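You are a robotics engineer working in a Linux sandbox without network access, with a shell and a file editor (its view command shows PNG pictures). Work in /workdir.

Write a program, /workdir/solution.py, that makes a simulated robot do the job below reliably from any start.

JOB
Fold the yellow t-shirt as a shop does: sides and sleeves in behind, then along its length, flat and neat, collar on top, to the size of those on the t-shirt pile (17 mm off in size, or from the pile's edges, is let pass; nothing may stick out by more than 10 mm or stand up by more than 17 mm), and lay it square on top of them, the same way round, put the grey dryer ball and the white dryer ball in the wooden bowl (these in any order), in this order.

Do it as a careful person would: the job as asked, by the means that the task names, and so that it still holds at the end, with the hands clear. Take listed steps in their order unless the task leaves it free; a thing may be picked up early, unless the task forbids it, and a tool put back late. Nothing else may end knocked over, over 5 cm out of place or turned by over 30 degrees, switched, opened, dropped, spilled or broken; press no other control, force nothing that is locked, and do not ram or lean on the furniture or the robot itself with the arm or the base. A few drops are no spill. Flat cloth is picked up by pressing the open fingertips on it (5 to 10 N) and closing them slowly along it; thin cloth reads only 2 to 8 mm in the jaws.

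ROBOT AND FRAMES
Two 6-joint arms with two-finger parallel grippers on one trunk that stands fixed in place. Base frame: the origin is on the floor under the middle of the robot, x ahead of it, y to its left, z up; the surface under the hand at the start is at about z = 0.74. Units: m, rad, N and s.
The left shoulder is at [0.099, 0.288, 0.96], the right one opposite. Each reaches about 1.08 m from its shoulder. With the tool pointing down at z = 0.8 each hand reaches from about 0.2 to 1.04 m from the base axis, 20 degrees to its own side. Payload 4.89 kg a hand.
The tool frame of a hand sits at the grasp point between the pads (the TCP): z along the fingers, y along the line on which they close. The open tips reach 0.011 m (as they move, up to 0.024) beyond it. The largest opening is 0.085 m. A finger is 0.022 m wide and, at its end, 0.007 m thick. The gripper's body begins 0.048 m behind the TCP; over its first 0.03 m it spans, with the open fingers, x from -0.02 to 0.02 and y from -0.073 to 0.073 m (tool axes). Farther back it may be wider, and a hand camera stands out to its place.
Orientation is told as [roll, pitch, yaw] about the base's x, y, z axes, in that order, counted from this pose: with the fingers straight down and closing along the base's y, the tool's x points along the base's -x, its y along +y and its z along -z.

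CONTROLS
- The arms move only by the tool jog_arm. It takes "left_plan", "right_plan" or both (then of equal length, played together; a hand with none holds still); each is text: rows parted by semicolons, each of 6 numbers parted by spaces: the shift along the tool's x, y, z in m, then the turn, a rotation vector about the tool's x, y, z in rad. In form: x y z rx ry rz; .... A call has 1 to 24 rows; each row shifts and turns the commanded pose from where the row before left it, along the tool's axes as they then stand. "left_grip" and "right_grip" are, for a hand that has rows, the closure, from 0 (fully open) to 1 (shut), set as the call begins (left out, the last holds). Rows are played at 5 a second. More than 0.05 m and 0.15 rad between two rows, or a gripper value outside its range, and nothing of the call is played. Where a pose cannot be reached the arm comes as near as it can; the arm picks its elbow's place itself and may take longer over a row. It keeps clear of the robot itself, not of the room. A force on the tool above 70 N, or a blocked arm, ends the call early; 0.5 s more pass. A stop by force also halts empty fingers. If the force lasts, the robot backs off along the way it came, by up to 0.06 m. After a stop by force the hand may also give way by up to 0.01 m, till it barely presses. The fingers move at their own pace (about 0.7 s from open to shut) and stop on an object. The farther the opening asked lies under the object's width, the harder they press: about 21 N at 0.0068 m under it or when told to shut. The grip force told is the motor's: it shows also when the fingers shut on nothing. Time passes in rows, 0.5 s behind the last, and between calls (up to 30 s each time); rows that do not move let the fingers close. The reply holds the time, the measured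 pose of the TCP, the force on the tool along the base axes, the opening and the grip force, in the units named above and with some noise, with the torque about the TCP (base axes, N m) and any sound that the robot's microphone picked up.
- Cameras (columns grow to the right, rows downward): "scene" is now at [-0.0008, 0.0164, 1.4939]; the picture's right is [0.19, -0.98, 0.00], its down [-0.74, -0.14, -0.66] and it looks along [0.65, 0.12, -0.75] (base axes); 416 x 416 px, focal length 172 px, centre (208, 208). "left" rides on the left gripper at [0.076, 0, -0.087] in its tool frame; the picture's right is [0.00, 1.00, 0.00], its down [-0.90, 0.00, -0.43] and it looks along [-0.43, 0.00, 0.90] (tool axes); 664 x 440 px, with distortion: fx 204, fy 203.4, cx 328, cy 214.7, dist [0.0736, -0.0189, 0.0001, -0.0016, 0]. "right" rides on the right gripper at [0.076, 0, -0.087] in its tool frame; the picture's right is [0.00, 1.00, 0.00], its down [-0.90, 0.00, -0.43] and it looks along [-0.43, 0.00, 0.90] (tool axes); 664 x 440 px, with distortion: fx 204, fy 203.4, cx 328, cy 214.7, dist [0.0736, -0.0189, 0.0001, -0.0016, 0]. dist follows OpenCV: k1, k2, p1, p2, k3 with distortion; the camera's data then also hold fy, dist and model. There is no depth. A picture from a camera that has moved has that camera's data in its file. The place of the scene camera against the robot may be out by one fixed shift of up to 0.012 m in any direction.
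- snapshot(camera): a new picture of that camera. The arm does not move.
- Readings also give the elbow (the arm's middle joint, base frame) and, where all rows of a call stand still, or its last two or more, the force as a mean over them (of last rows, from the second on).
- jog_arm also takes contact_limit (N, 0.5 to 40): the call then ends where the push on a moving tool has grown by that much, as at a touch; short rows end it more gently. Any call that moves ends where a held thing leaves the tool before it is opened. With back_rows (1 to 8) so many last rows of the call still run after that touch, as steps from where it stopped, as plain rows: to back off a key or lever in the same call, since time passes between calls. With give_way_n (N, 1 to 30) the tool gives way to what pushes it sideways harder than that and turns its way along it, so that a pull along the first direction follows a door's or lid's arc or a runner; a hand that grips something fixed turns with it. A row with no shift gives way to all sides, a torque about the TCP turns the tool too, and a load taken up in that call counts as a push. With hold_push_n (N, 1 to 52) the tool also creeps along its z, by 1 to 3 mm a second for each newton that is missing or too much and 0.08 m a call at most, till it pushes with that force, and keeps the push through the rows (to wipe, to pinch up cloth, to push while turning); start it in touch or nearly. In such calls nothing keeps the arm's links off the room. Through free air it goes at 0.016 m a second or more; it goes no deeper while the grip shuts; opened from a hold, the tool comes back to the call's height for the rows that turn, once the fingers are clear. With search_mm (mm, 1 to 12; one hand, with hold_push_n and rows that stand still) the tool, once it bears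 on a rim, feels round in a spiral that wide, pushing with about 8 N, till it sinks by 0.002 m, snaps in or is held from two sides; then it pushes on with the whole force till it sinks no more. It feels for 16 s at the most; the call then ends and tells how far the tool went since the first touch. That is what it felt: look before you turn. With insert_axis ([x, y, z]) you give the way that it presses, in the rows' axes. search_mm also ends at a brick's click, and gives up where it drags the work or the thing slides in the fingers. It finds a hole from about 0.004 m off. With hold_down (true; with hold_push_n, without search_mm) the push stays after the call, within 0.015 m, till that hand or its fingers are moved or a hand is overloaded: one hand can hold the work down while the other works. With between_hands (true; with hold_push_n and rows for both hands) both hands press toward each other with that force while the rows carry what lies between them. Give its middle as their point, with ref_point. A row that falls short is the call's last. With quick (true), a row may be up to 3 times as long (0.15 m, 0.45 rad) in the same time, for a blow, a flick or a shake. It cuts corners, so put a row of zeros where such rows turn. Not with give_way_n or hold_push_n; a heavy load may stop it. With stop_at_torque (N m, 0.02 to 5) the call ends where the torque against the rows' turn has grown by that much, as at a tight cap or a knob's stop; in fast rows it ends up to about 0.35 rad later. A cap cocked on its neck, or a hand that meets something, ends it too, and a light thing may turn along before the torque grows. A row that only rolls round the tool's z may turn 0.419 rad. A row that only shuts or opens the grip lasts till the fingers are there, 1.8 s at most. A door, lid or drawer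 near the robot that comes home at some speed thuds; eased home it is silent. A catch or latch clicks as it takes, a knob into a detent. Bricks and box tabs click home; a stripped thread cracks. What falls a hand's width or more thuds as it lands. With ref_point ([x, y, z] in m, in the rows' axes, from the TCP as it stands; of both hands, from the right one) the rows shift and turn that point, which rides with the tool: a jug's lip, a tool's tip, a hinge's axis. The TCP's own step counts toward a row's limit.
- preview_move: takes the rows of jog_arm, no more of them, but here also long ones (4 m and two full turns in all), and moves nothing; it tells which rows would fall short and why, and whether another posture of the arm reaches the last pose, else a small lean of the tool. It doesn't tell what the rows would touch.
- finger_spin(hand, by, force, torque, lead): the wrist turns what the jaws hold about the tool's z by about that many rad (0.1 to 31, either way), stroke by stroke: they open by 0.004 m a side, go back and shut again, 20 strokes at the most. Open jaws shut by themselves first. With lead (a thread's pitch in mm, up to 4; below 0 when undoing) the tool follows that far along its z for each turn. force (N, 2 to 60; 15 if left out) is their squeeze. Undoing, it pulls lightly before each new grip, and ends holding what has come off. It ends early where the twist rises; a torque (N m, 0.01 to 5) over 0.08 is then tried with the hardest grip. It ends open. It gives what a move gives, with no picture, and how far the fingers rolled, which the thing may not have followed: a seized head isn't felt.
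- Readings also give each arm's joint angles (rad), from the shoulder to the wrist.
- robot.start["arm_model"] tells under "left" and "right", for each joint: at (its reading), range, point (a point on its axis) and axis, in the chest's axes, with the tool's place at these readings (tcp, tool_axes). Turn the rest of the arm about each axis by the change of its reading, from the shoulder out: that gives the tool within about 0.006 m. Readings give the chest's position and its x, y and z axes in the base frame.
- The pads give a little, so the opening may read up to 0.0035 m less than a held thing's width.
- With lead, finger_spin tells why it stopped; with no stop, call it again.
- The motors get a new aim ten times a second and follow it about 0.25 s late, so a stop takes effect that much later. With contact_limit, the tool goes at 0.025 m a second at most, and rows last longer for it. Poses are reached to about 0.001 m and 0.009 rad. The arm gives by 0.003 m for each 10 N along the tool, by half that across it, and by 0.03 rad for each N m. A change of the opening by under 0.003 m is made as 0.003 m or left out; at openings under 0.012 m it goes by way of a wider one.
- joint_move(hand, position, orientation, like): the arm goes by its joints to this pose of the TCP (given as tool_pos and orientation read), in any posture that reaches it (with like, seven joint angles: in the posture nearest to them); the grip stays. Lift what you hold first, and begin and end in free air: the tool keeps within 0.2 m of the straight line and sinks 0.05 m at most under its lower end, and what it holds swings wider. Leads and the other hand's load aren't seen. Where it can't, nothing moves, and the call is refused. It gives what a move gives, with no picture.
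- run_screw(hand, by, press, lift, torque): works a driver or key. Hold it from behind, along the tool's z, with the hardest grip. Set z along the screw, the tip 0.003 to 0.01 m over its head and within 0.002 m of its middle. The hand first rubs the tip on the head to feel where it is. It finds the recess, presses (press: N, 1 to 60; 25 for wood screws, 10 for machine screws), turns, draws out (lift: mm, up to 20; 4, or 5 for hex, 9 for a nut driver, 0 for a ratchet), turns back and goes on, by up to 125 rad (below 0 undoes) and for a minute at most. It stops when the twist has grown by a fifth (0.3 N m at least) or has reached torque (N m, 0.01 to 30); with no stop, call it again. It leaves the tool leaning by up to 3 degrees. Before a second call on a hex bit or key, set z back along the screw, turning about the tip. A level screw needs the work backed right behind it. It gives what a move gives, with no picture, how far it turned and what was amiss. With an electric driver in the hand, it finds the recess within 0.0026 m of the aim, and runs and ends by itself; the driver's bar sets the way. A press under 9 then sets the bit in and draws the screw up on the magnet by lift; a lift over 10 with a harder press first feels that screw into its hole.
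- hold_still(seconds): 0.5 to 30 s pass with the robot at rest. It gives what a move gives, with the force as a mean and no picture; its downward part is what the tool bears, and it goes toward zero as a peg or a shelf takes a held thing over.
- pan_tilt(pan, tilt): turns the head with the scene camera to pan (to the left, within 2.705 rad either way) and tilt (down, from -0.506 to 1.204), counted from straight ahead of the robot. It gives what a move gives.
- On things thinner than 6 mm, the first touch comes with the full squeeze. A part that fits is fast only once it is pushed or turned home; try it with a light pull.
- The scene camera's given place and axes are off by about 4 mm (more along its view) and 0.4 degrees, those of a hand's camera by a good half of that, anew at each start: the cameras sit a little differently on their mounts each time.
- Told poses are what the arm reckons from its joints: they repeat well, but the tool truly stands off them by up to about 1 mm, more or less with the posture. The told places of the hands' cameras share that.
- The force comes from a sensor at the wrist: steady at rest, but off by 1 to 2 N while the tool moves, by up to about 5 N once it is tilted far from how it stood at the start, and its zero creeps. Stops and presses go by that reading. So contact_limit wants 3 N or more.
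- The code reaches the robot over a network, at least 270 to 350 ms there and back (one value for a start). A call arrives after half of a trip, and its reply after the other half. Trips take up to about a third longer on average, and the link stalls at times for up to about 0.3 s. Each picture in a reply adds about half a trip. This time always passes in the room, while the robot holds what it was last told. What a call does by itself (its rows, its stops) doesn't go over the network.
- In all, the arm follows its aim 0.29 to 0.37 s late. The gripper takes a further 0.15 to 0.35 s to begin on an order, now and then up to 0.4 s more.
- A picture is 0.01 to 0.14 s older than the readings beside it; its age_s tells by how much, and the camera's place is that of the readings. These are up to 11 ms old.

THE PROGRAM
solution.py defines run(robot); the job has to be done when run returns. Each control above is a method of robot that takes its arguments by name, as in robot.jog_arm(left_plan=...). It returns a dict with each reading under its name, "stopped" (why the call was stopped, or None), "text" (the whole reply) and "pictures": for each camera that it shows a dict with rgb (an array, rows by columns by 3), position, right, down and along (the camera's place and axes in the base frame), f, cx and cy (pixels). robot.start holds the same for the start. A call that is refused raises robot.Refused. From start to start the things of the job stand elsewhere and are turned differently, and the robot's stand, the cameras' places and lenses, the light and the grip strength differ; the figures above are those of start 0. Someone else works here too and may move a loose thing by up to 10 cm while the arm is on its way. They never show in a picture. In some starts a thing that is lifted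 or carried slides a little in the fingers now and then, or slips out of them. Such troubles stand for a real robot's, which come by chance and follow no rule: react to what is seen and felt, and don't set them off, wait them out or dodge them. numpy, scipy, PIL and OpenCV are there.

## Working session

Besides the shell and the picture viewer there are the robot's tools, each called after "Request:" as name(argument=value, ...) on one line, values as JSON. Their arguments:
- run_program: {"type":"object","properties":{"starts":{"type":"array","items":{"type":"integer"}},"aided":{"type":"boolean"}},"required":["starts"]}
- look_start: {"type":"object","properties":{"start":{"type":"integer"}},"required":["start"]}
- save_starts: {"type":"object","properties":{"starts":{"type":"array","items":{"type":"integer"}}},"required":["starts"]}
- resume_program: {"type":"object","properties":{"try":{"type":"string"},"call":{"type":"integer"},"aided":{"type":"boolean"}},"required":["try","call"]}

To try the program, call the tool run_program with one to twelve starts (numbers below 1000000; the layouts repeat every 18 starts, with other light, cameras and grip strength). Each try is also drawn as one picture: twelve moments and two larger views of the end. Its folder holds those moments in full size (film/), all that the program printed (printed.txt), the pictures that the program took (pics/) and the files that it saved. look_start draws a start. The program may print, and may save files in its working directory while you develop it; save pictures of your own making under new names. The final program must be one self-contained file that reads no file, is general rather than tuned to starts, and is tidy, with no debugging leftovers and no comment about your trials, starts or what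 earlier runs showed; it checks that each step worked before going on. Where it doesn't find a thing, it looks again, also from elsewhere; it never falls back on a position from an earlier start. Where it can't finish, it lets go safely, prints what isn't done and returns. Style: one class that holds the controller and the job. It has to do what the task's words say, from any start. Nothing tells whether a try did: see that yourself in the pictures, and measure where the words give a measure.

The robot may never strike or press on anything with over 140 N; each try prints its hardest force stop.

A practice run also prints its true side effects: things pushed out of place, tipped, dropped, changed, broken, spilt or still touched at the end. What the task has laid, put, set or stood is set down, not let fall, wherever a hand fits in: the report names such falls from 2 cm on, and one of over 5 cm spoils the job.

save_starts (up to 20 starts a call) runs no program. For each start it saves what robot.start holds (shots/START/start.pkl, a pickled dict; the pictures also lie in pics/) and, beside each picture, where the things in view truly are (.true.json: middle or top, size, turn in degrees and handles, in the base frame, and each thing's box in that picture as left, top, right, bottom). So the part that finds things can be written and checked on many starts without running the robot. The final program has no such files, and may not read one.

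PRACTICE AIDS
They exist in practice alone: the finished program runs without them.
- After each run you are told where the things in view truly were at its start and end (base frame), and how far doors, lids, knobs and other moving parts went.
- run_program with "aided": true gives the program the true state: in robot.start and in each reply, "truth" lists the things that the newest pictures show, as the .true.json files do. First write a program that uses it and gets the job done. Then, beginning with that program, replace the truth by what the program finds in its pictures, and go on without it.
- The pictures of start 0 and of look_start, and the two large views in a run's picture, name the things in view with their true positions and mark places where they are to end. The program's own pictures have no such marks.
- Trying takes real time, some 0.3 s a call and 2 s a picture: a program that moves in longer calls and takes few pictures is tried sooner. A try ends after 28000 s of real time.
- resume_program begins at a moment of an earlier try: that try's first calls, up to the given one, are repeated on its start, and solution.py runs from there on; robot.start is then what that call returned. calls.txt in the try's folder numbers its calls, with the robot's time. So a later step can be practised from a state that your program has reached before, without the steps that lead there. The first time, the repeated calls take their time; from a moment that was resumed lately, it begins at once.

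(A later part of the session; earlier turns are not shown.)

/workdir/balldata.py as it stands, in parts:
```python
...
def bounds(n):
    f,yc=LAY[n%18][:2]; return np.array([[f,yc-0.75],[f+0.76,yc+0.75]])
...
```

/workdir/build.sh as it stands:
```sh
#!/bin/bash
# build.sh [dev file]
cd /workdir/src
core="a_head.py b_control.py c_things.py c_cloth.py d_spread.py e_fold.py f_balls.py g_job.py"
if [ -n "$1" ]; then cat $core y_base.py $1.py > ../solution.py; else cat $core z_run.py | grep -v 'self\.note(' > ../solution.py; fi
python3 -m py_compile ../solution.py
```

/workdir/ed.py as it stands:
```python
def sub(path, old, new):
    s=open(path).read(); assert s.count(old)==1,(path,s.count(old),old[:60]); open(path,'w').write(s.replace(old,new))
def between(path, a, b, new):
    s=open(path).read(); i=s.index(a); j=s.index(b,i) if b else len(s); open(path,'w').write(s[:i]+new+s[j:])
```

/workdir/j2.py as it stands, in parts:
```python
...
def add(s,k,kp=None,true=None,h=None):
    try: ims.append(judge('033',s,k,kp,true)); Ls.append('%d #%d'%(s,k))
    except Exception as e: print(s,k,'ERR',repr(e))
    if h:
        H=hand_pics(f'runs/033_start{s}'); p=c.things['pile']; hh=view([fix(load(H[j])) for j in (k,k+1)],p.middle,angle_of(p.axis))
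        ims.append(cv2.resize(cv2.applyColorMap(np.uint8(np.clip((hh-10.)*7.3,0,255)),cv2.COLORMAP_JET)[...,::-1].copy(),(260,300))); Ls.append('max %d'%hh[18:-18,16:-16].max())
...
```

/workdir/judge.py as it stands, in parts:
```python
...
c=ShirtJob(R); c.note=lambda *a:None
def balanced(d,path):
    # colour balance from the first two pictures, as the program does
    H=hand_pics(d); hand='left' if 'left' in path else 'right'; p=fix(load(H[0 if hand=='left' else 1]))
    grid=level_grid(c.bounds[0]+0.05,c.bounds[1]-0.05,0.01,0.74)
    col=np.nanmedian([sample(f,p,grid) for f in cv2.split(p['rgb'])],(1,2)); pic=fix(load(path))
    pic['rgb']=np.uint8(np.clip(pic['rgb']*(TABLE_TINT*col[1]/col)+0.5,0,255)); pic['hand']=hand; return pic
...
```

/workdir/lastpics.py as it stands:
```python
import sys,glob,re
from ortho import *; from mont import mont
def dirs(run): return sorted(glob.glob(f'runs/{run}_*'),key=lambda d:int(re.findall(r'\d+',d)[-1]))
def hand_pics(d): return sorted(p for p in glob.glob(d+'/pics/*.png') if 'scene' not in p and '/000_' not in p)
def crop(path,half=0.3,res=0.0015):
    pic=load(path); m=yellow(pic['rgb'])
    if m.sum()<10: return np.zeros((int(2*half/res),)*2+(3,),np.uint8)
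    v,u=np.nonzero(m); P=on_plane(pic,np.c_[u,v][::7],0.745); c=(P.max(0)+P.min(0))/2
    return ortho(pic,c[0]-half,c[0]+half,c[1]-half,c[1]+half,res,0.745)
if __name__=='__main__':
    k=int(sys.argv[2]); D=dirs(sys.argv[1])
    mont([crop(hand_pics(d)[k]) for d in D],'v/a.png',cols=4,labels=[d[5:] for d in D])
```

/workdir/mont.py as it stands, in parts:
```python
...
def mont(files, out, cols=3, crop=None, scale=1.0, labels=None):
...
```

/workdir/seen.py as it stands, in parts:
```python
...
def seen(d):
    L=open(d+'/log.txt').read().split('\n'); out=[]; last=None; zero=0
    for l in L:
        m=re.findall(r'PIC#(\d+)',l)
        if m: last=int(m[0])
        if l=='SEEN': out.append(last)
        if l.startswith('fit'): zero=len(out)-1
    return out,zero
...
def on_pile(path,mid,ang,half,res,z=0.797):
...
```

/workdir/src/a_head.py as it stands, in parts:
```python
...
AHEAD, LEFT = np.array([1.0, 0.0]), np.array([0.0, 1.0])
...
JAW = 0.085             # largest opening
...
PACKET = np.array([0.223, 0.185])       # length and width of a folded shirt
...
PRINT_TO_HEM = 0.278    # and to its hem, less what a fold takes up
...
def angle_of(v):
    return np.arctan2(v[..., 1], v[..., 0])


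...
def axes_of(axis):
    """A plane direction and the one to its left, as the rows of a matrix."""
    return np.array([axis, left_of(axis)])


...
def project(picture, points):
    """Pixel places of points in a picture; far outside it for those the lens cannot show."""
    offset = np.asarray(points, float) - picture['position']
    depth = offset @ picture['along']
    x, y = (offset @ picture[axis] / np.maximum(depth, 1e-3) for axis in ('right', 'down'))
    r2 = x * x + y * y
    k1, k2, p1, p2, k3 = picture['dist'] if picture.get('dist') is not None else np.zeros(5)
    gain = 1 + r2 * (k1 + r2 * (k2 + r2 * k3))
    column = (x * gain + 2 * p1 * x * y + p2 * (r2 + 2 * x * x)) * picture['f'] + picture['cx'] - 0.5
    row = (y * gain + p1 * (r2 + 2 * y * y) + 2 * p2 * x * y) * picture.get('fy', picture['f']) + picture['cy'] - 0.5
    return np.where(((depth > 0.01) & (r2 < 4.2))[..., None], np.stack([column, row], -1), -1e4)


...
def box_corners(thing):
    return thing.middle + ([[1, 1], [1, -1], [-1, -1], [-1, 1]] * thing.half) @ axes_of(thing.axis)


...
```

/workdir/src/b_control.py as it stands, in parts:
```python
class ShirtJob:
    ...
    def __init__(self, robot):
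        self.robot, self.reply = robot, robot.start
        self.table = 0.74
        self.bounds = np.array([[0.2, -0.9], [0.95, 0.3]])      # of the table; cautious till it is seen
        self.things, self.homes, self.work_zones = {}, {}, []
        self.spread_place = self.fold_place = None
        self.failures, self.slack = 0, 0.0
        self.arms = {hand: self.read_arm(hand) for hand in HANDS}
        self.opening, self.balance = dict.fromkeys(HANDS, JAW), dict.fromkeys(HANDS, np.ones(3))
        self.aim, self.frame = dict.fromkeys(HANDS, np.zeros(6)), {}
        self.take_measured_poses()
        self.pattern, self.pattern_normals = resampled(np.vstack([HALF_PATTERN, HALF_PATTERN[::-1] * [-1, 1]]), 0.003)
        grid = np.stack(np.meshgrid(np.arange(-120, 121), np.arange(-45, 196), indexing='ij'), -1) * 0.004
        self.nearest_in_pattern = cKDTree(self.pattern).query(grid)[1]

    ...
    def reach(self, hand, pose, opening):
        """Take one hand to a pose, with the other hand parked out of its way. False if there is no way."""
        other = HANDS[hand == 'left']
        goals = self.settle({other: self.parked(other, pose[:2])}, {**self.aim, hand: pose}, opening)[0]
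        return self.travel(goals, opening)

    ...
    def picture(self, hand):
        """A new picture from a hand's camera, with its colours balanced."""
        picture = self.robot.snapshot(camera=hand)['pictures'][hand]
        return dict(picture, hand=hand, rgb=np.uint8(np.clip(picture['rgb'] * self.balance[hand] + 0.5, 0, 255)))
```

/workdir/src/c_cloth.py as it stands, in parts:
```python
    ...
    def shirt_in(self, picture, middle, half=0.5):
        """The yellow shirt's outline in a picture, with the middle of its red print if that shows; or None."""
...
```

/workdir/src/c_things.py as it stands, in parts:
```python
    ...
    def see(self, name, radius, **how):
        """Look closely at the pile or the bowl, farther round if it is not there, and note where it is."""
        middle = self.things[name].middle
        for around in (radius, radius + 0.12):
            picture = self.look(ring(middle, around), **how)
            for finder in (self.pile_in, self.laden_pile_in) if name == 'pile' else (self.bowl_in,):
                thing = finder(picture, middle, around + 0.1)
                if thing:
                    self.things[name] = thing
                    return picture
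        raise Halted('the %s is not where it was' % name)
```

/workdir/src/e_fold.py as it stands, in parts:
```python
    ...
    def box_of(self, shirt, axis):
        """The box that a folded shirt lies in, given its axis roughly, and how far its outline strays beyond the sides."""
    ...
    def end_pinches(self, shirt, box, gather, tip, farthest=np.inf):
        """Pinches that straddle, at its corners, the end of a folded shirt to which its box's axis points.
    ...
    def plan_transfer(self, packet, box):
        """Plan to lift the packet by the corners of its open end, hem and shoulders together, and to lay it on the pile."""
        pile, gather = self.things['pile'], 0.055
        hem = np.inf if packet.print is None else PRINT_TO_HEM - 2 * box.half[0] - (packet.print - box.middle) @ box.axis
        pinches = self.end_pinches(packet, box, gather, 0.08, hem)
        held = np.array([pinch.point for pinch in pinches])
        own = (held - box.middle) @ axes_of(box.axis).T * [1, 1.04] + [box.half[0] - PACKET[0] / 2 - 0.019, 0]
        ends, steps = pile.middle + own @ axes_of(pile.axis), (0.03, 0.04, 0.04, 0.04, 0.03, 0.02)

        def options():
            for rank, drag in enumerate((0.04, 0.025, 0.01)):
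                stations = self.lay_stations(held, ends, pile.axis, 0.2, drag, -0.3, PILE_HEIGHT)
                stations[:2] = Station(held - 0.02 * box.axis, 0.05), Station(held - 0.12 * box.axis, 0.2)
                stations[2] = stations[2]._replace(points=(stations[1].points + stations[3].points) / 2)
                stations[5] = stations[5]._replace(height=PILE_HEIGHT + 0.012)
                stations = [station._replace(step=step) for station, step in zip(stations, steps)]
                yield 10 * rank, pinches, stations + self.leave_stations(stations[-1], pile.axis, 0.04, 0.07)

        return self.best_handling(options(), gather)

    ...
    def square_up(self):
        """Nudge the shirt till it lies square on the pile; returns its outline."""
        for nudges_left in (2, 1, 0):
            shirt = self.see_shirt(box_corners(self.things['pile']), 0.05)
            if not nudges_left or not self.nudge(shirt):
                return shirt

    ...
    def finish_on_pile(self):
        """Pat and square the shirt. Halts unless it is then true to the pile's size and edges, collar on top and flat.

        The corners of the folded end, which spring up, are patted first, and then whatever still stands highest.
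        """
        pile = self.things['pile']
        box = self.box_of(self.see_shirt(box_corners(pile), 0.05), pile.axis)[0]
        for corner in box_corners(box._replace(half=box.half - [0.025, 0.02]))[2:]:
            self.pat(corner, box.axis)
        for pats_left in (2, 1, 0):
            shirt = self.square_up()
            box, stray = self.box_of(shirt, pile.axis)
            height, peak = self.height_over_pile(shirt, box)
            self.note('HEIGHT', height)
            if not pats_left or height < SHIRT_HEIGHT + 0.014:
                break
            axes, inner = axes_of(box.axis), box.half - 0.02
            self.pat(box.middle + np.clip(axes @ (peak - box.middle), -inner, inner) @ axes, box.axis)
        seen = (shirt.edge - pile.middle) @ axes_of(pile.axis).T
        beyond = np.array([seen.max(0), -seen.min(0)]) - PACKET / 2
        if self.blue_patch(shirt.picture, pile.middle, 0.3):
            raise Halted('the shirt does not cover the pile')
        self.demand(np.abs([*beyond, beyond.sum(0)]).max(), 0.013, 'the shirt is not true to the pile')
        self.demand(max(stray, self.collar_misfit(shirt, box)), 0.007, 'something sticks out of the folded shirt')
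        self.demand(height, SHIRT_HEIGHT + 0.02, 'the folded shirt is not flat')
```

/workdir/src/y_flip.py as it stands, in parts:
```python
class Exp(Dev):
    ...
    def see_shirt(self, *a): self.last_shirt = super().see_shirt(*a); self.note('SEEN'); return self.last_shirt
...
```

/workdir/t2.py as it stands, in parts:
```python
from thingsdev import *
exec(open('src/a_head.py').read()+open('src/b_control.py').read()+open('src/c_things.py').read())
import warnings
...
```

```bash
cd /workdir; export OMP_NUM_THREADS=1 OPENBLAS_NUM_THREADS=1; python3 - <<'E'
from judge import *
ims=[];Ls=[]
def pk(s,k):
    d=f'runs/033_start{s}'; H=hand_pics(d); c.bounds=bounds(s); c.things={}
    pic=balanced(d,H[k]); sh=c.shirt_in(pic,pic['position'][:2]+[0,0.1],0.3); box,stray=c.box_of(sh,AHEAD)
    hem=PRINT_TO_HEM-2*box.half[0]-(sh.print-box.middle)@box.axis
    notes=[]; c.note=lambda *a:notes.append(a[0])
    P=c.end_pinches(sh,box,0.055,0.08,hem); c.note=lambda *a:None
    print(s,k,(2*box.half).round(3),'print to end %.3f'%(box.half[0]-(sh.print-box.middle)@box.axis),notes)
    im=on_pile(H[k],box.middle,angle_of(box.axis),0.15,0.001); ims.append(im); Ls.append('%d #%d'%(s,k))
for s,k in ((1031,16),(1031,38),(1031,56),(1031,78),(1027,13),(1027,30),(1032,14),(1032,49),(1034,13),(1034,32),(1034,52),(1033,14)):
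    try: pk(s,k)
    except Exception as e: print(s,k,repr(e))
mont(ims,'v/a.png',cols=6,labels=Ls)
E
```

```text
1031 16 [0.219 0.181] print to end 0.138 ['end at 0.2105 inset 0.0377', 'end at 0.2190 inset 0.0385']
1031 38 [0.224 0.175] print to end 0.150 ['end at 0.2212 inset 0.0385', 'end at 0.2188 inset 0.0381']
1031 56 [0.232 0.182] print to end 0.154 ['end at 0.2178 inset 0.0385', 'end at 0.2107 inset 0.0334']
1031 78 [0.221 0.188] print to end 0.147 ['end at 0.2123 inset 0.0315', 'end at 0.2043 inset 0.0236']
1027 13 [0.232 0.196] print to end 0.159 ['end at 0.2204 inset 0.0385', 'end at 0.2132 inset 0.0314']
1027 30 [0.232 0.183] print to end 0.160 ['end at 0.2150 inset 0.0328', 'end at 0.2168 inset 0.0346']
1032 14 [0.226 0.195] print to end 0.158 ['end at 0.2183 inset 0.0320', 'end at 0.2193 inset 0.0329']
1032 49 [0.233 0.191] print to end 0.163 ['end at 0.2178 inset 0.0335', 'end at 0.2299 inset 0.0385']
1034 13 [0.233 0.186] print to end 0.162 ['end at 0.2129 inset 0.0290', 'end at 0.2325 inset 0.0385']
1034 32 [0.233 0.184] print to end 0.158 ['end at 0.2221 inset 0.0385', 'end at 0.2193 inset 0.0385']
1034 52 [0.234 0.18 ] print to end 0.161 ['end at 0.2046 inset 0.0235', 'end at 0.2245 inset 0.0385']
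1033 14 [0.219 0.182] print to end 0.154 ['end at 0.2161 inset 0.0265', 'end at 0.2172 inset 0.0276']
```

View /workdir/v/a.png

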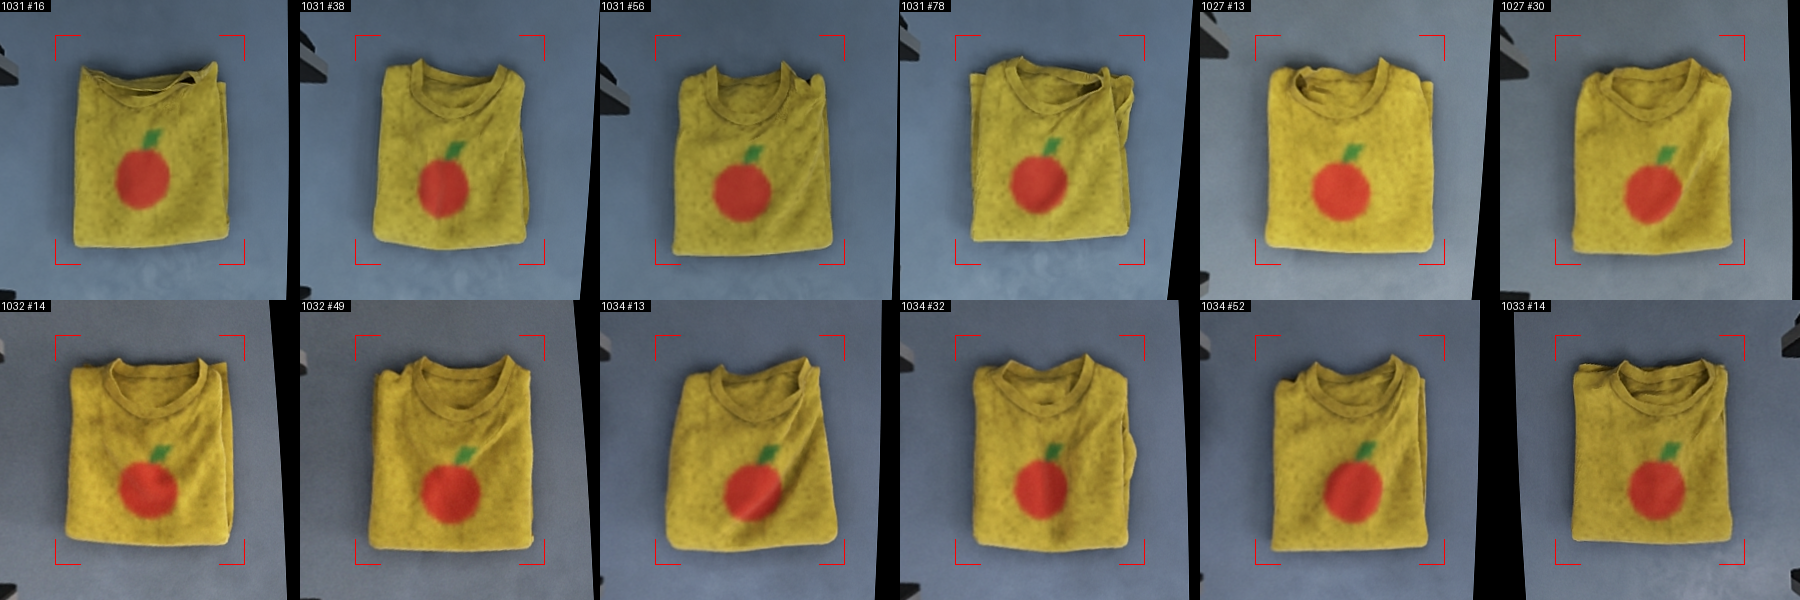

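```bash
cd /workdir; python3 - <<'E'
import glob,os,time,re
T=sorted(os.stat(p).st_mtime for p in glob.glob('/tmp/bash_jobs.*/*/pid'))
for a,b in zip(T,T[1:]):
    if b-a>900: print(time.strftime('%d %H:%M',time.gmtime(a)),round((b-a)/60))
for r in range(24,34):
    ts=[]
    for d in glob.glob('runs/%03d_*'%r):
        try: ts.append(float(open(d+'/calls.txt').read().strip().split('\n')[-1].split()[1]))
        except Exception as e: pass
    if ts: print(r,len(ts),'sum',round(sum(ts)),'max',round(max(ts)))
E
```

```text
24 12 sum 1303 max 130
25 12 sum 5448 max 473
26 12 sum 5422 max 642
31 12 sum 6530 max 1351
32 12 sum 3597 max 432
33 12 sum 6640 max 1522
```

```bash
cd /workdir; export OMP_NUM_THREADS=1 OPENBLAS_NUM_THREADS=1; cat allpics.py; python3 allpics.py 033 1032 23 50 0.4 0.004 8
```

```text
import sys
from lastpics import *
d=f'runs/{sys.argv[1]}_start{sys.argv[2]}'; H=hand_pics(d); a,b=int(sys.argv[3]),int(sys.argv[4]); half=float(sys.argv[5]); res=float(sys.argv[6])
K=list(range(len(H)))[a:b or None]
mont([crop(H[k],half,res) for k in K],'v/a.png',cols=int(sys.argv[7]),labels=['#%d %s'%(k,H[k].split('/')[-1][:5]) for k in K])
```

View /workdir/v/a.png

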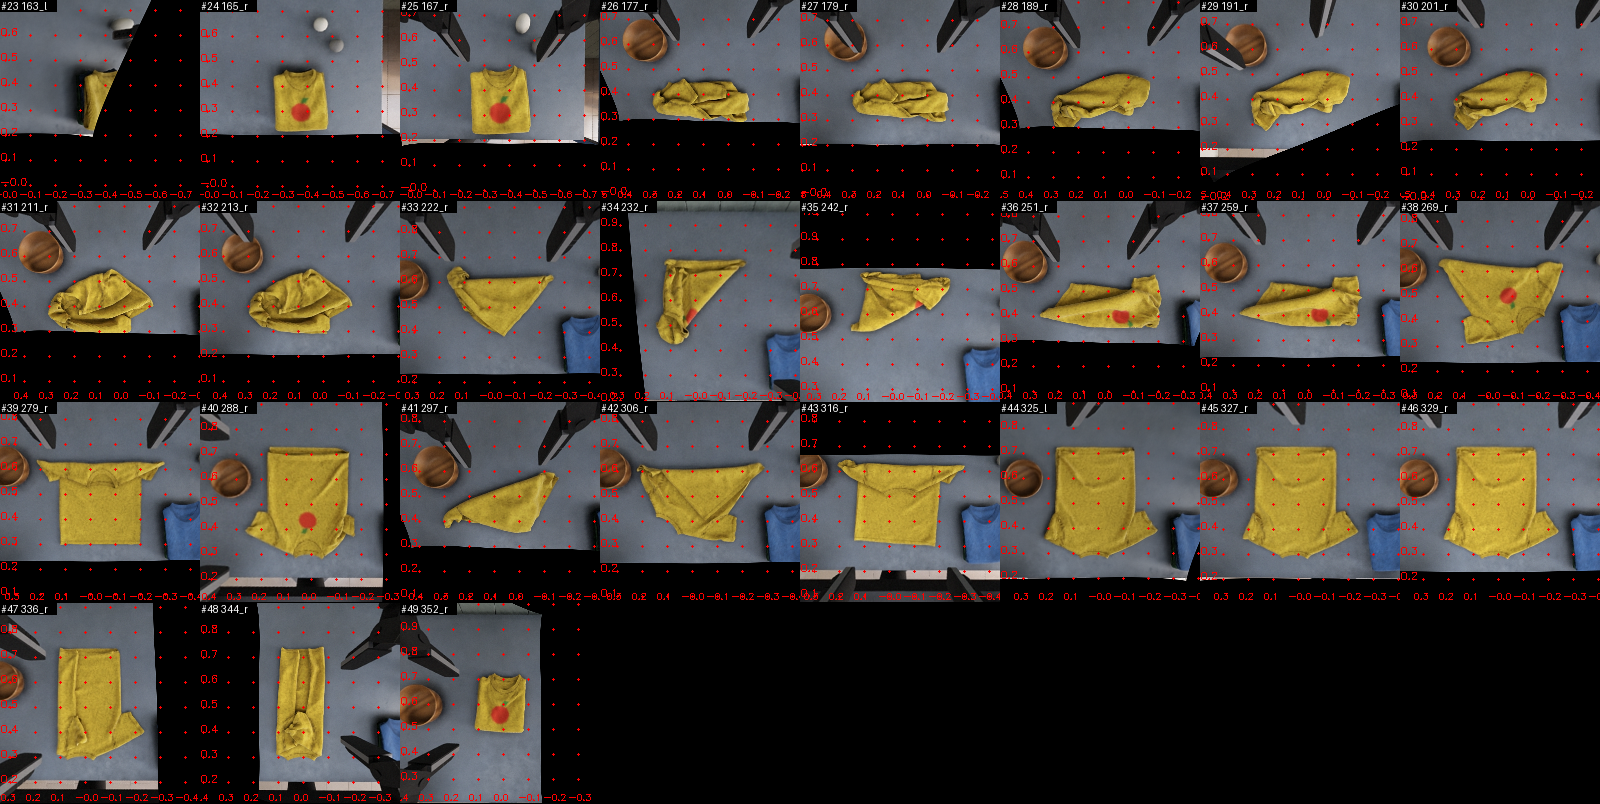

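```bash
cd /workdir; cat mock.py; cat src/y_base.py src/y_exp.py
```

```text
import sys, pickle, json, glob, time, numpy as np, cv2
exec(open('solution.py').read()); exec(open('src/x_layouts.py').read())
from ortho import load
from lib import rays
from lastpics import hand_pics
LAY={v[0]:(np.array(k)/1000,)+v[1:] for k,v in LAYOUTS.items()}
FIX={5:(0.667,-0.133,11),13:(0.605,-0.811,2)}
Y=(215,200,70)
class Mock:
    class Refused(Exception): pass
    def __init__(s,n):
        s.start=pickle.load(open(f'shots/{n%18}/start.pkl','rb')); s.t=0
        s.C,s.front,s.yc,bowl,pile,balls=LAY[n%18]; pile=FIX.get(n%18,pile)
        s.bowl=np.array(bowl); s.pile=np.array(pile[:2]); s.pa=heading(np.radians(pile[2])); s.balls=[np.r_[b,0.765] for b in balls]
        s.pose={h:(np.array(s.start[h+'_tool_pos']),Rotation.from_euler('xyz',s.start[h+'_orientation']).as_matrix()@TOOL_DOWN) for h in HANDS}
        s.w=dict.fromkeys(HANDS,0.085); s.poly=None; s.held={}; s.z=0.745; s.rays={}
    def jog_arm(s,**k):
        n=0; stopped=None
        for h in HANDS:
            if h+'_plan' in k:
                rows=np.array([[float(v) for v in r.split()] for r in k[h+'_plan'].split(';')]); assert n in (0,len(rows)) and len(rows)<=24; n=len(rows)
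                f=3 if k.get('quick') else 1
                assert norm(rows[:,:3]).max()<=0.05*f and norm(rows[:,3:]).max()<=0.15*f,(norm(rows[:,:3]).max(),norm(rows[:,3:]).max())
                p,R=s.pose[h]
                if h+'_grip' in k:
                    s.w[h]=max(0.004,0.085*(1-k[h+'_grip'])); s.held.pop(h,None)
                    for i,b in enumerate(s.balls):
                        if norm(b-p)<0.025 and s.w[h]<0.05: s.held[h]=i; s.w[h]=0.048
                for r in rows: p=p+R@r[:3]; R=R@Rotation.from_rotvec(r[3:]).as_matrix()
                s.pose[h]=p,R
                if h in s.held: s.balls[s.held[h]]=p+0.007*R[:,2]
        s.t+=0.2*n+0.9; out=dict(stopped=stopped,text='',time_s=round(s.t,1))
        for h in HANDS:
            p,R=s.pose[h]; low=p[2]-np.abs(R[2])@ShirtJob.fingertip(s.w[h])
            out.update({h+'_tool_pos':p.tolist(),h+'_orientation':Rotation.from_matrix(R@TOOL_DOWN).as_euler('xyz').tolist(),h+'_wrist_force':[0,0,round(max(0,(0.7425-low)/0.0003),1)],h+'_grip_width':round(s.w[h],4)})
        return out
    def snapshot(s,camera):
        pic=dict(s.start['pictures'][camera]); R0=Rotation.from_euler('xyz',s.start[camera+'_orientation']).as_matrix()@TOOL_DOWN; p,R=s.pose[camera]
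        if camera not in s.rays:
            v,u=np.mgrid[:440,:664]; s.rays[camera]=unit(rays({**pic,**{a:np.array(pic[a]) for a in ('right','down','along')}},np.c_[u.ravel(),v.ravel()]))
        o=pic['position']=p+R@R0.T@(np.array(pic['position'])-s.start[camera+'_tool_pos'])
        for a in ('right','down','along'): pic[a]=R@R0.T@np.array(pic[a])
        d=s.rays[camera]@(R@R0.T).T
        at=lambda z:(o+d*((z-o[2])/np.minimum(d[:,2:],-1e-3)))[:,:2]
        im=np.zeros((440*664,3),np.uint8); im[:]=(150,130,110); q=at(0.74)
        im[(q[:,0]>s.front)&(q[:,0]<s.front+0.76)&(np.abs(q[:,1]-s.yc)<0.75)]=(120,135,150)
        q=(at(0.776)-s.pile)@np.array([s.pa,left_of(s.pa)]).T
        im[(np.abs(q[:,1])<0.0945)&(q[:,0]>-0.1145)&(q[:,0]<0.1145-0.01*(np.abs(q[:,1])<0.04))]=(60,80,160)
        im[norm(at(0.782)-s.bowl)<0.071]=(170,115,65)
        for i,b in enumerate(s.balls): im[norm(np.cross(d,b-o))<0.025]=((140,138,140),(215,212,212))[i]
        im=im.reshape(440,664,3)
        for poly,col in s.poly:
            cv2.fillPoly(im,[np.int32(project(pic,np.c_[poly,np.full(len(poly),s.z)])*8)],col,cv2.LINE_AA,3)
        pic['rgb']=im; s.t+=0.6; s.last=camera
        return dict(pictures={camera:pic})
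class M(Exp):
    def real(s,k,run='010',start=55):
        pic=load(hand_pics(f'runs/{run}_start{start}')[k]); th,s.things=s.things,{}; e=s.shirt_in(pic,np.array([0.45,0.15])).edge; s.things=th; return e
    def put(s,e,red=None): s.robot.r.poly=[(e,Y)]+([(red+0.025*heading(np.arange(12)*np.pi/6),(220,60,60))] if red is not None else [])
    def drag_out(s,sh,*a):
        r=super().drag_out(sh,*a); e=s.real(1,start=30); e=e[e[:,1]<0.44]; e=e-e[e[:,1].argmax()]; s.put(e@[heading(0.12),left_of(heading(0.12))]+r[1][0]); return r
    def lay_by_ends(s,sh):
        r=super().lay_by_ends(sh); s.put(s.real(2)-[0.62,0.03]+s.spread_place+[0.31,0]); return r
    def lay_by_sleeves(s,sh,side):
        r=super().lay_by_sleeves(sh,side); s.put(s.real(3)-[0.62,0.03]+s.spread_place+[0.33,0]); return r
    def lay_by_hem(s,sh,*t):
        r=super().lay_by_hem(sh,*t); e=s.real(4); s.put(e-[0.735,0.06]+s.fold_place+[0.452,0]); return r
    def fold_side(s,sh,line_in,out,*a):
        r=super().fold_side(sh,line_in,out,*a); line=line_in(sh); P=s.robot.r.poly; e=P[0][0]; P[0]=(e-np.maximum((e-line[0])@out,0)[:,None]*out,Y); return r
    def handle(s,h,*a):
        r=super().handle(h,*a); f=getattr(s,'after',None); s.after=None
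        if f and r: f()
        return r
    def fold_across(s,strip,box):
        def f():
            way=-box.axis; e=s.robot.r.poly[0][0]-np.clip(box.middle[0]+box.half[0]-0.82,0.02,0.18)*way; mid=((e@way).max()+(e@way).min())/2; e=e+np.maximum(mid-e@way,0)[:,None]*way; s.put(e,(e.max(0)+e.min(0))/2-0.045*way)
        s.after=f; return super().fold_across(strip,box)
    def follow(s,st,*a,**k):
        r=super().follow(st,*a,**k); s.notes.append('F' if r is not None else 'NOFOLLOW'); return r
    def nudge(s,sh):
        r=super().nudge(sh); p=s.things['pile']; s.k=getattr(s,'k',0)+1; o=p.middle+np.array([[0,-0.008],[-0.008,0],[0,0],[0,0],[0,0],[0,0],[0,0],[0,0],[0,0],[0,0],[0,0]][s.k-1])@axes_of(p.axis); s.put(box_corners(p._replace(middle=o,half=PACKET/2)),o-0.045*p.axis); return r
    def stroke(s,name,goal):
        super().stroke(name,goal); m=s.robot.r; s.notes.append('<%s %.2f>'%(name,goal.middle[1]))
        if name=='bowl': m.bowl=goal.middle
        else:
            if m.z>0.76: m.poly=[(p+goal.middle-m.pile,c) for p,c in m.poly]
            m.pile=goal.middle; m.pa=heading(angle_of(goal.axis)+0.11*(m.z<0.76))
    def lay_on_pile(s,*a):
        super().lay_on_pile(*a); p=s.things['pile']; s.put(box_corners(p._replace(half=PACKET/2))+0.008*left_of(p.axis),p.middle-0.045*p.axis+0.008*left_of(p.axis)); s.robot.r.z=0.797
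    def best_handling(s,*a):
        t=time.process_time(); h=super().best_handling(*a)
        s.notes.append('%s%.2f/%.1fs'%(''.join(x[0] for x in h.holding),h.cost,time.process_time()-t) if h else 'FAIL/%.1fs'%(time.process_time()-t)); return h
    def height_over_pile(s,*a): return 0.036,super().height_over_pile(*a)[1]
def one(n):
    out=open(f'v/mock{n}.txt','w'); m=Mock(n); c=M(Spy(m,out)); c.out=out; c.notes=[]; c.t0=time.time(); t=time.process_time()
    e=c.real(0); c.put(e-e.mean(0)+m.C); err=''
    try:
        with contextlib.redirect_stdout(out): c.V=VARIANTS[STARTS[0]]; c.do_job()
    except Exception:
        import traceback; err=traceback.format_exc()[-200:].replace("\n"," ")
    return ' '.join(map(str,(n,c.spread_place.round(2),c.fold_place.round(2),'t %.0f cpu %.0f pics %d'%(m.t,time.process_time()-t,c.robot.n),*c.notes,'balls',np.round([norm(b[:2]-m.bowl) for b in m.balls],3),err)))
if __name__=='__main__':
    from multiprocessing import Pool
    for r in Pool(2).imap(one,eval(sys.argv[-1])): print(r,flush=True)

import os, re, time
class Spy:
    def __init__(s, robot, out): s.r = robot; s.out = out; s.start = robot.start; s.Refused = robot.Refused; s.n = 0
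    def __getattr__(s, k): return getattr(s.r, k)
    def snapshot(s, camera):
        r = s.r.snapshot(camera=camera); s.last = camera
        print('  PIC#%d' % s.n, camera, file=s.out, flush=True); s.n += 1
        for t in r.get('truth', []):
            if t['name'] == 'yellow t-shirt': print('       shirt top', t['top_z'], 'own', t['own_corners'], 'neck', t['neck'], 'corners', t['corners'], file=s.out, flush=True)
            if 'folded blue' in t['name']: print('      ', t['name'], t['centre'], t['yaw'], file=s.out, flush=True)
            if 'ball' in t['name'] or 'wooden' in t['name']: print('      ', t['name'], t['centre'], file=s.out, flush=True)
        return r
class TimeUp(Exception): pass
class Dev(ShirtJob):
    cap = 1e9
    def note(self, *a): print(*a, file=self.out, flush=True)
    def jog(self, rows, opening, options):
        if self.reply['time_s'] > self.cap: raise TimeUp()
        try: super().jog(rows, opening, options)
        finally:
            L = self.reply
            self.note('[%.0f] t %s n%d o%.3f' % (time.time()-self.t0, L['time_s'], len(next(iter(rows.values()))), opening), (L['stopped'] or '')[:90],
                   *[f"|{h[0]} {np.round(self.aim[h], 3).tolist()} F{L[h+'_wrist_force'][2]} w{L[h+'_grip_width']}" for h in rows], *[l[:200] for l in L['text'].split('\n') if 'short by' in l])
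    def pair(self):
        h = self.robot.last; right = self.frame[h][1][:, 1]
        for d in (0.09, -0.09):
            goal = {h: self.aim[h] + np.r_[d*right, 0, 0, 0]}
            way = self.plan([Leg(goal, 0.1, JAW, 1, True)], self.aim)[0]
            if way:
                self.play(way); self.note('PAIR'); return self.robot.snapshot(camera=h)
    def survey(self, *a):
        r = super().survey(*a); self.note('SURVEY', self.bounds.round(3).tolist(), {k: t.middle.round(3).tolist() for k, t in self.things.items()}); return r
def run(robot):
    out = open('log.txt', 'w'); c = Exp(Spy(robot, out)); c.out = out; c.t0 = time.time()
    try: c.job(int(re.findall(r'\d+', os.getcwd())[-1]))
    except TimeUp: c.note('TIME UP')
    except Exception:
        import traceback; c.note(traceback.format_exc())

class Exp(Dev):
    cap = 640
    def demand(self, measure, limit, complaint):
        self.note('CHECK %.4f / %.4f %s' % (measure, limit + self.slack, complaint if measure > limit + self.slack else 'ok'))
        super().demand(measure, limit, complaint)
    def best_handling(self, *a):
        h = super().best_handling(*a); self.note('plan', h and (list(h.holding), round(h.cost, 2))); return h
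    def see_shirt(self, *a): self.last_shirt = super().see_shirt(*a); self.note('SEEN'); return self.last_shirt
    def height_over_pile(self, *a): r = super().height_over_pile(*a); self.note('PAIRED'); return r
    def nudge(self, shirt):
        pile = self.things['pile']; seen = (shirt.edge - pile.middle) @ axes_of(pile.axis).T; beyond = np.array([seen.max(0), -seen.min(0)]) - PACKET / 2
        self.note('beyond far,left / near,right', np.round(beyond, 4).tolist(), 'size', beyond.sum(0).round(4), 'pile', pile.middle.round(4), np.degrees(angle_of(pile.axis)).round(1))
        return super().nudge(shirt)
    def fold_across(self, *a):
        r = super().fold_across(*a)
        if self.V['redo'] and not self.slack: raise Halted('FORCED REDO')
        return r
    def job(self, start):
        self.V = VARIANTS.get(start, VARIANTS[STARTS[start % 12]]); self.note(self.V)
        self.do_job(); self.note('END', {h: b.round(3) for h, b in self.balance.items()})
STARTS = [115, 121, 133, 139, 113, 125, 143, 110, 109, 114, 119, 120]
VARIANTS = {s: dict(redo=i >= 10) for i, s in enumerate(STARTS)}
```

```bash
cd /workdir; export OMP_NUM_THREADS=1 OPENBLAS_NUM_THREADS=1
python3 - <<'E'
from ed import *
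p='src/b_control.py'
sub(p,"self.things, self.homes, self.work_zones = {}, {}, []","self.things, self.views, self.homes, self.work_zones = {}, {}, {}, []")
sub(p,"self.failures, self.slack = 0, 0.0","self.failures, self.slack, self.overshoot = 0, 0.0, 0.0")
sub(p,"""        return dict(picture, hand=hand, rgb=np.uint8(np.clip(picture['rgb'] * self.balance[hand] + 0.5, 0, 255)))""",
"""        rgb = np.uint8(np.clip(picture['rgb'] * self.balance[hand] + 0.5, 0, 255))
        return dict(picture, rgb=rgb, hand=hand, pose=self.aim[hand].copy())""")
p='src/c_things.py'
sub(p,"""                    self.things[name] = thing
                    return picture""","""                    self.things[name], self.views[name] = thing, picture
                    return picture""")
p='src/e_fold.py'
sub(p,"""[box.half[0] - PACKET[0] / 2 - 0.019, 0]
        ends, steps = pile.middle + own @ axes_of(pile.axis), (0.03, 0.04, 0.04, 0.04, 0.03, 0.02)
""","""[box.half[0] - PACKET[0] / 2 - 0.019, 0]
        ends = pile.middle + own @ axes_of(pile.axis) - self.overshoot * pile.axis
        steps = 0.03, 0.04, 0.04, 0.04, 0.03, 0.02
""")
sub(p,"enumerate((0.04, 0.025, 0.01)):","enumerate((0.04, 0.025, 0.01 - self.overshoot)):")
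sub(p,'''    def nudge(self, shirt):''','''    def see_on_pile(self):
        """The outline of the shirt on the pile, if possible from where the pile was seen, so that camera errors cancel."""
        pile, view = self.things['pile'], self.views['pile']
        shirt = self.reach(view['hand'], view['pose'], JAW) and self.shirt_in(self.picture(view['hand']), pile.middle)
        return shirt if shirt and shirt.whole else self.see_shirt(box_corners(pile), 0.05)

    def nudge(self, shirt):''')
sub(p,"            shirt = self.see_shirt(box_corners(self.things['pile']), 0.05)\n","            shirt = self.see_on_pile()\n")
sub(p,"self.box_of(self.see_shirt(box_corners(pile), 0.05), pile.axis)[0]","self.box_of(self.see_on_pile(), pile.axis)[0]")
sub(p,'''        The corners of the folded end, which spring up, are patted first, and then whatever still stands highest.
''','''        The corners of the folded end, which spring up, are patted first, and then whatever still stands highest.
        A shirt that lies too far toward the collar cannot be nudged back, so a further go is then aimed shorter.
''')
sub(p,'''        beyond = np.array([seen.max(0), -seen.min(0)]) - PACKET / 2
''','''        beyond = np.array([seen.max(0), -seen.min(0)]) - PACKET / 2
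        self.overshoot = np.clip(self.overshoot + (beyond[0, 0] - beyond[1, 0]) / 4, 0, 0.015)
''')
E
diff -r src old/v033/src; ./build.sh y_exp; python3 mock.py "range(18)" 2>&1 | cut -c1-250; grep -h 'Not done\|ended early\|Traceback' v/mock*.txt | sort | uniq -c; grep -c SEEN v/mock*.txt | tr '\n' ' '
```

```text
diff -r src/b_control.py old/v033/src/b_control.py
10c10
<         self.things, self.views, self.homes, self.work_zones = {}, {}, {}, []
---
>         self.things, self.homes, self.work_zones = {}, {}, []
12c12
<         self.failures, self.slack, self.overshoot = 0, 0.0, 0.0
---
>         self.failures, self.slack = 0, 0.0
315,316c315
<         rgb = np.uint8(np.clip(picture['rgb'] * self.balance[hand] + 0.5, 0, 255))
<         return dict(picture, rgb=rgb, hand=hand, pose=self.aim[hand].copy())
---
>         return dict(picture, hand=hand, rgb=np.uint8(np.clip(picture['rgb'] * self.balance[hand] + 0.5, 0, 255)))
diff -r src/c_things.py old/v033/src/c_things.py
171c171
<                     self.things[name], self.views[name] = thing, picture
---
>                     self.things[name] = thing
diff -r src/e_fold.py old/v033/src/e_fold.py
135,136c135
<         ends = pile.middle + own @ axes_of(pile.axis) - self.overshoot * pile.axis
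<         steps = 0.03, 0.04, 0.04, 0.04, 0.03, 0.02
---
>         ends, steps = pile.middle + own @ axes_of(pile.axis), (0.03, 0.04, 0.04, 0.04, 0.03, 0.02)
139c138
<             for rank, drag in enumerate((0.04, 0.025, 0.01 - self.overshoot)):
---
>             for rank, drag in enumerate((0.04, 0.025, 0.01)):
158,163d156
<     def see_on_pile(self):
<         """The outline of the shirt on the pile, if possible from where the pile was seen, so that camera errors cancel."""
<         pile, view = self.things['pile'], self.views['pile']
<         shirt = self.reach(view['hand'], view['pose'], JAW) and self.shirt_in(self.picture(view['hand']), pile.middle)
<         return shirt if shirt and shirt.whole else self.see_shirt(box_corners(pile), 0.05)
< 
188c181
<             shirt = self.see_on_pile()
---
>             shirt = self.see_shirt(box_corners(self.things['pile']), 0.05)
219d211
<         A shirt that lies too far toward the collar cannot be nudged back, so a further go is then aimed shorter.
222c214
<         box = self.box_of(self.see_on_pile(), pile.axis)[0]
---
>         box = self.box_of(self.see_shirt(box_corners(pile), 0.05), pile.axis)[0]
236d227
<         self.overshoot = np.clip(self.overshoot + (beyond[0, 0] - beyond[1, 0]) / 4, 0, 0.015)
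0 [0.33 0.02] [0.31 0.06] t 343 cpu 8 pics 35 l0.01/0.1s lr0.03/0.2s rl0.03/0.8s rl-3.55/0.3s lr0.14/0.1s lr0.02/0.2s rl0.05/0.1s lr0.02/0.2s F F F F F F F balls [0.028 0.024] 
1 [0.3 0. ] [0.28 0.  ] t 319 cpu 8 pics 33 l0.01/0.1s lr0.03/0.1s rl0.03/1.0s rl-3.57/0.3s rl0.06/0.2s lr0.06/0.1s rl0.05/0.2s lr1.13/0.3s F F F F F NOFOLLOW F balls [0.028 0.024] 
2 [0.47 0.  ] [0.45 0.  ] t 349 cpu 8 pics 35 l0.13/0.1s lr0.03/0.2s rl0.03/0.4s rl-2.32/0.3s lr0.12/0.1s rl0.22/0.3s rl0.05/0.2s lr0.25/0.2s F F F F F F F balls [0.027 0.025] 
3 [ 0.3  -0.06] [ 0.28 -0.01] t 302 cpu 8 pics 32 l0.01/0.1s lr0.03/0.2s rl0.03/0.5s rl-3.57/0.3s rl0.05/0.2s lr0.07/0.1s rl0.05/0.2s lr0.84/0.3s F F F F F NOFOLLOW F balls [0.027 0.024] 
4 [0.43 0.  ] [0.41 0.  ] t 328 cpu 8 pics 34 l0.06/0.2s lr0.03/0.2s rl0.03/0.4s rl-3.01/0.3s lr0.10/0.1s rl0.17/0.3s rl0.05/0.2s lr0.37/0.2s F F F F F F F balls [0.027 0.024] 
5 [0.51 0.01] [0.49 0.02] t 412 cpu 9 pics 42 F <pile -0.35> l0.16/0.1s lr0.10/0.3s rl0.09/0.3s rl-1.43/0.4s lr0.17/0.1s rl0.40/0.3s rl0.05/0.2s lr0.13/0.2s F F F F F F F F <pile -0.13> balls [0.028 0.024] 
6 [ 0.3  -0.05] [0.28 0.01] t 319 cpu 9 pics 33 l0.01/0.1s lr0.03/0.2s rl0.03/0.5s rl-3.57/0.4s rl0.07/0.2s lr0.05/0.1s rl0.05/0.2s lr10.91/0.5s F F F F F NOFOLLOW F balls [0.028 0.024] 
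7 [ 0.3  -0.16] [ 0.28 -0.08] t 345 cpu 9 pics 41 F <bowl 0.19> l0.23/0.2s lr0.03/0.2s rl0.02/0.6s rl-3.57/0.3s lr0.02/0.1s lr0.18/0.1s rl0.02/0.2s FAIL/0.5s F <pile -0.44> lr0.36/0.3s F F F F F F F F <bowl 0.04> F <pile -0.77> balls [0.028 0.024] 
8 [0.39 0.  ] [0.31 0.07] t 314 cpu 8 pics 33 l0.01/0.1s lr0.03/0.2s rl0.02/0.4s rl-3.55/0.3s lr0.15/0.1s lr0.02/0.2s rl0.02/0.2s lr0.02/0.2s F F F F F F F balls [0.028 0.024] 
9 [ 0.48 -0.04] [0.46 0.  ] t 346 cpu 8 pics 34 l0.15/0.1s lr0.05/0.3s rl0.05/0.4s rl-2.15/0.3s lr0.16/0.1s rl0.22/0.3s rl0.05/0.2s lr0.81/0.2s F F F F F F F balls [0.028 0.024] 
10 [0.43 0.  ] [0.41 0.  ] t 328 cpu 7 pics 34 l0.06/0.1s lr0.03/0.1s rl0.03/0.3s rl-3.01/0.3s lr0.09/0.1s rl0.17/0.2s rl0.05/0.2s lr0.49/0.2s F F F F F F F balls [0.028 0.024] 
11 [0.43 0.  ] [0.41 0.  ] t 349 cpu 7 pics 35 l0.06/0.1s lr0.03/0.2s rl0.03/0.4s rl-3.01/0.3s lr0.10/0.1s rl0.17/0.2s rl0.05/0.1s lr0.05/0.2s F F F F F F F balls [0.028 0.024] 
12 [0.32 0.  ] [0.3 0. ] t 344 cpu 8 pics 35 l0.01/0.1s lr0.03/0.2s rl0.03/0.9s rl-3.57/0.2s rl0.06/0.2s lr0.06/0.1s rl0.05/0.2s lr0.03/0.2s F F F F F F F balls [0.027 0.024] 
13 [ 0.48 -0.16] [ 0.46 -0.08] t 352 cpu 9 pics 41 F <bowl 0.19> r0.43/0.2s lr0.15/0.2s rl0.14/1.0s rl-2.12/0.3s rl0.38/0.2s rl0.57/0.2s rl0.05/0.1s FAIL/0.4s F <pile -0.44> lr0.27/0.2s F F F F F F F F <bowl 0.02> F <pile -0.81> balls [0.027 0.024] 
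14 [0.47 0.  ] [0.45 0.  ] t 346 cpu 8 pics 35 l0.13/0.2s lr0.03/0.1s rl0.03/0.3s rl-2.32/0.3s lr0.12/0.1s rl0.22/0.3s rl0.05/0.2s lr0.64/0.2s F F F F F F F balls [0.027 0.025] 
15 [0.35 0.  ] [0.3  0.06] t 344 cpu 7 pics 35 l0.01/0.1s lr0.03/0.2s rl0.03/0.5s rl-3.57/0.3s lr0.15/0.1s lr0.02/0.2s rl0.05/0.1s lr0.02/0.2s F F F F F F F balls [0.028 0.023] 
16 [0.41 0.  ] [0.36 0.06] t 344 cpu 8 pics 35 l0.02/0.1s lr0.03/0.1s rl0.03/0.3s rl-3.39/0.3s lr0.14/0.1s lr0.02/0.2s rl0.05/0.2s lr0.02/0.2s F F F F F F F balls [0.028 0.024] 
17 [0.57 0.01] [0.55 0.04] t 329 cpu 7 pics 33 l0.39/0.1s lr0.94/0.2s rl0.95/0.3s rl1.20/1.0s lr0.49/0.1s rl1.32/0.1s rl0.05/0.2s lr0.64/0.2s F F F F F F F balls [0.027 0.024] 
v/mock0.txt:8 v/mock1.txt:8 v/mock10.txt:8 v/mock11.txt:8 v/mock12.txt:8 v/mock13.txt:8 v/mock14.txt:8 v/mock15.txt:8 v/mock16.txt:8 v/mock17.txt:8 v/mock18.txt:10 v/mock2.txt:8 v/mock26.txt:0 v/mock3.txt:8 v/mock30.txt:0 v/mock33.txt:0 v/mock34.txt:0 v/mock4.txt:8 v/mock5.txt:8 v/mock6.txt:8 v/mock7.txt:8 v/mock8.txt:8 v/mock9.txt:8 
```

```bash
cd /workdir; ./build.sh; grep -c 'note(' solution.py; python3 -c "import solution; print(solution.run)"; awk 'length>125' solution.py | wc -l; mkdir -p old/v034 && cp -r src solution.py old/v034/
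```

```text
0
<function run at 0x7f98d7b25260>
1
```

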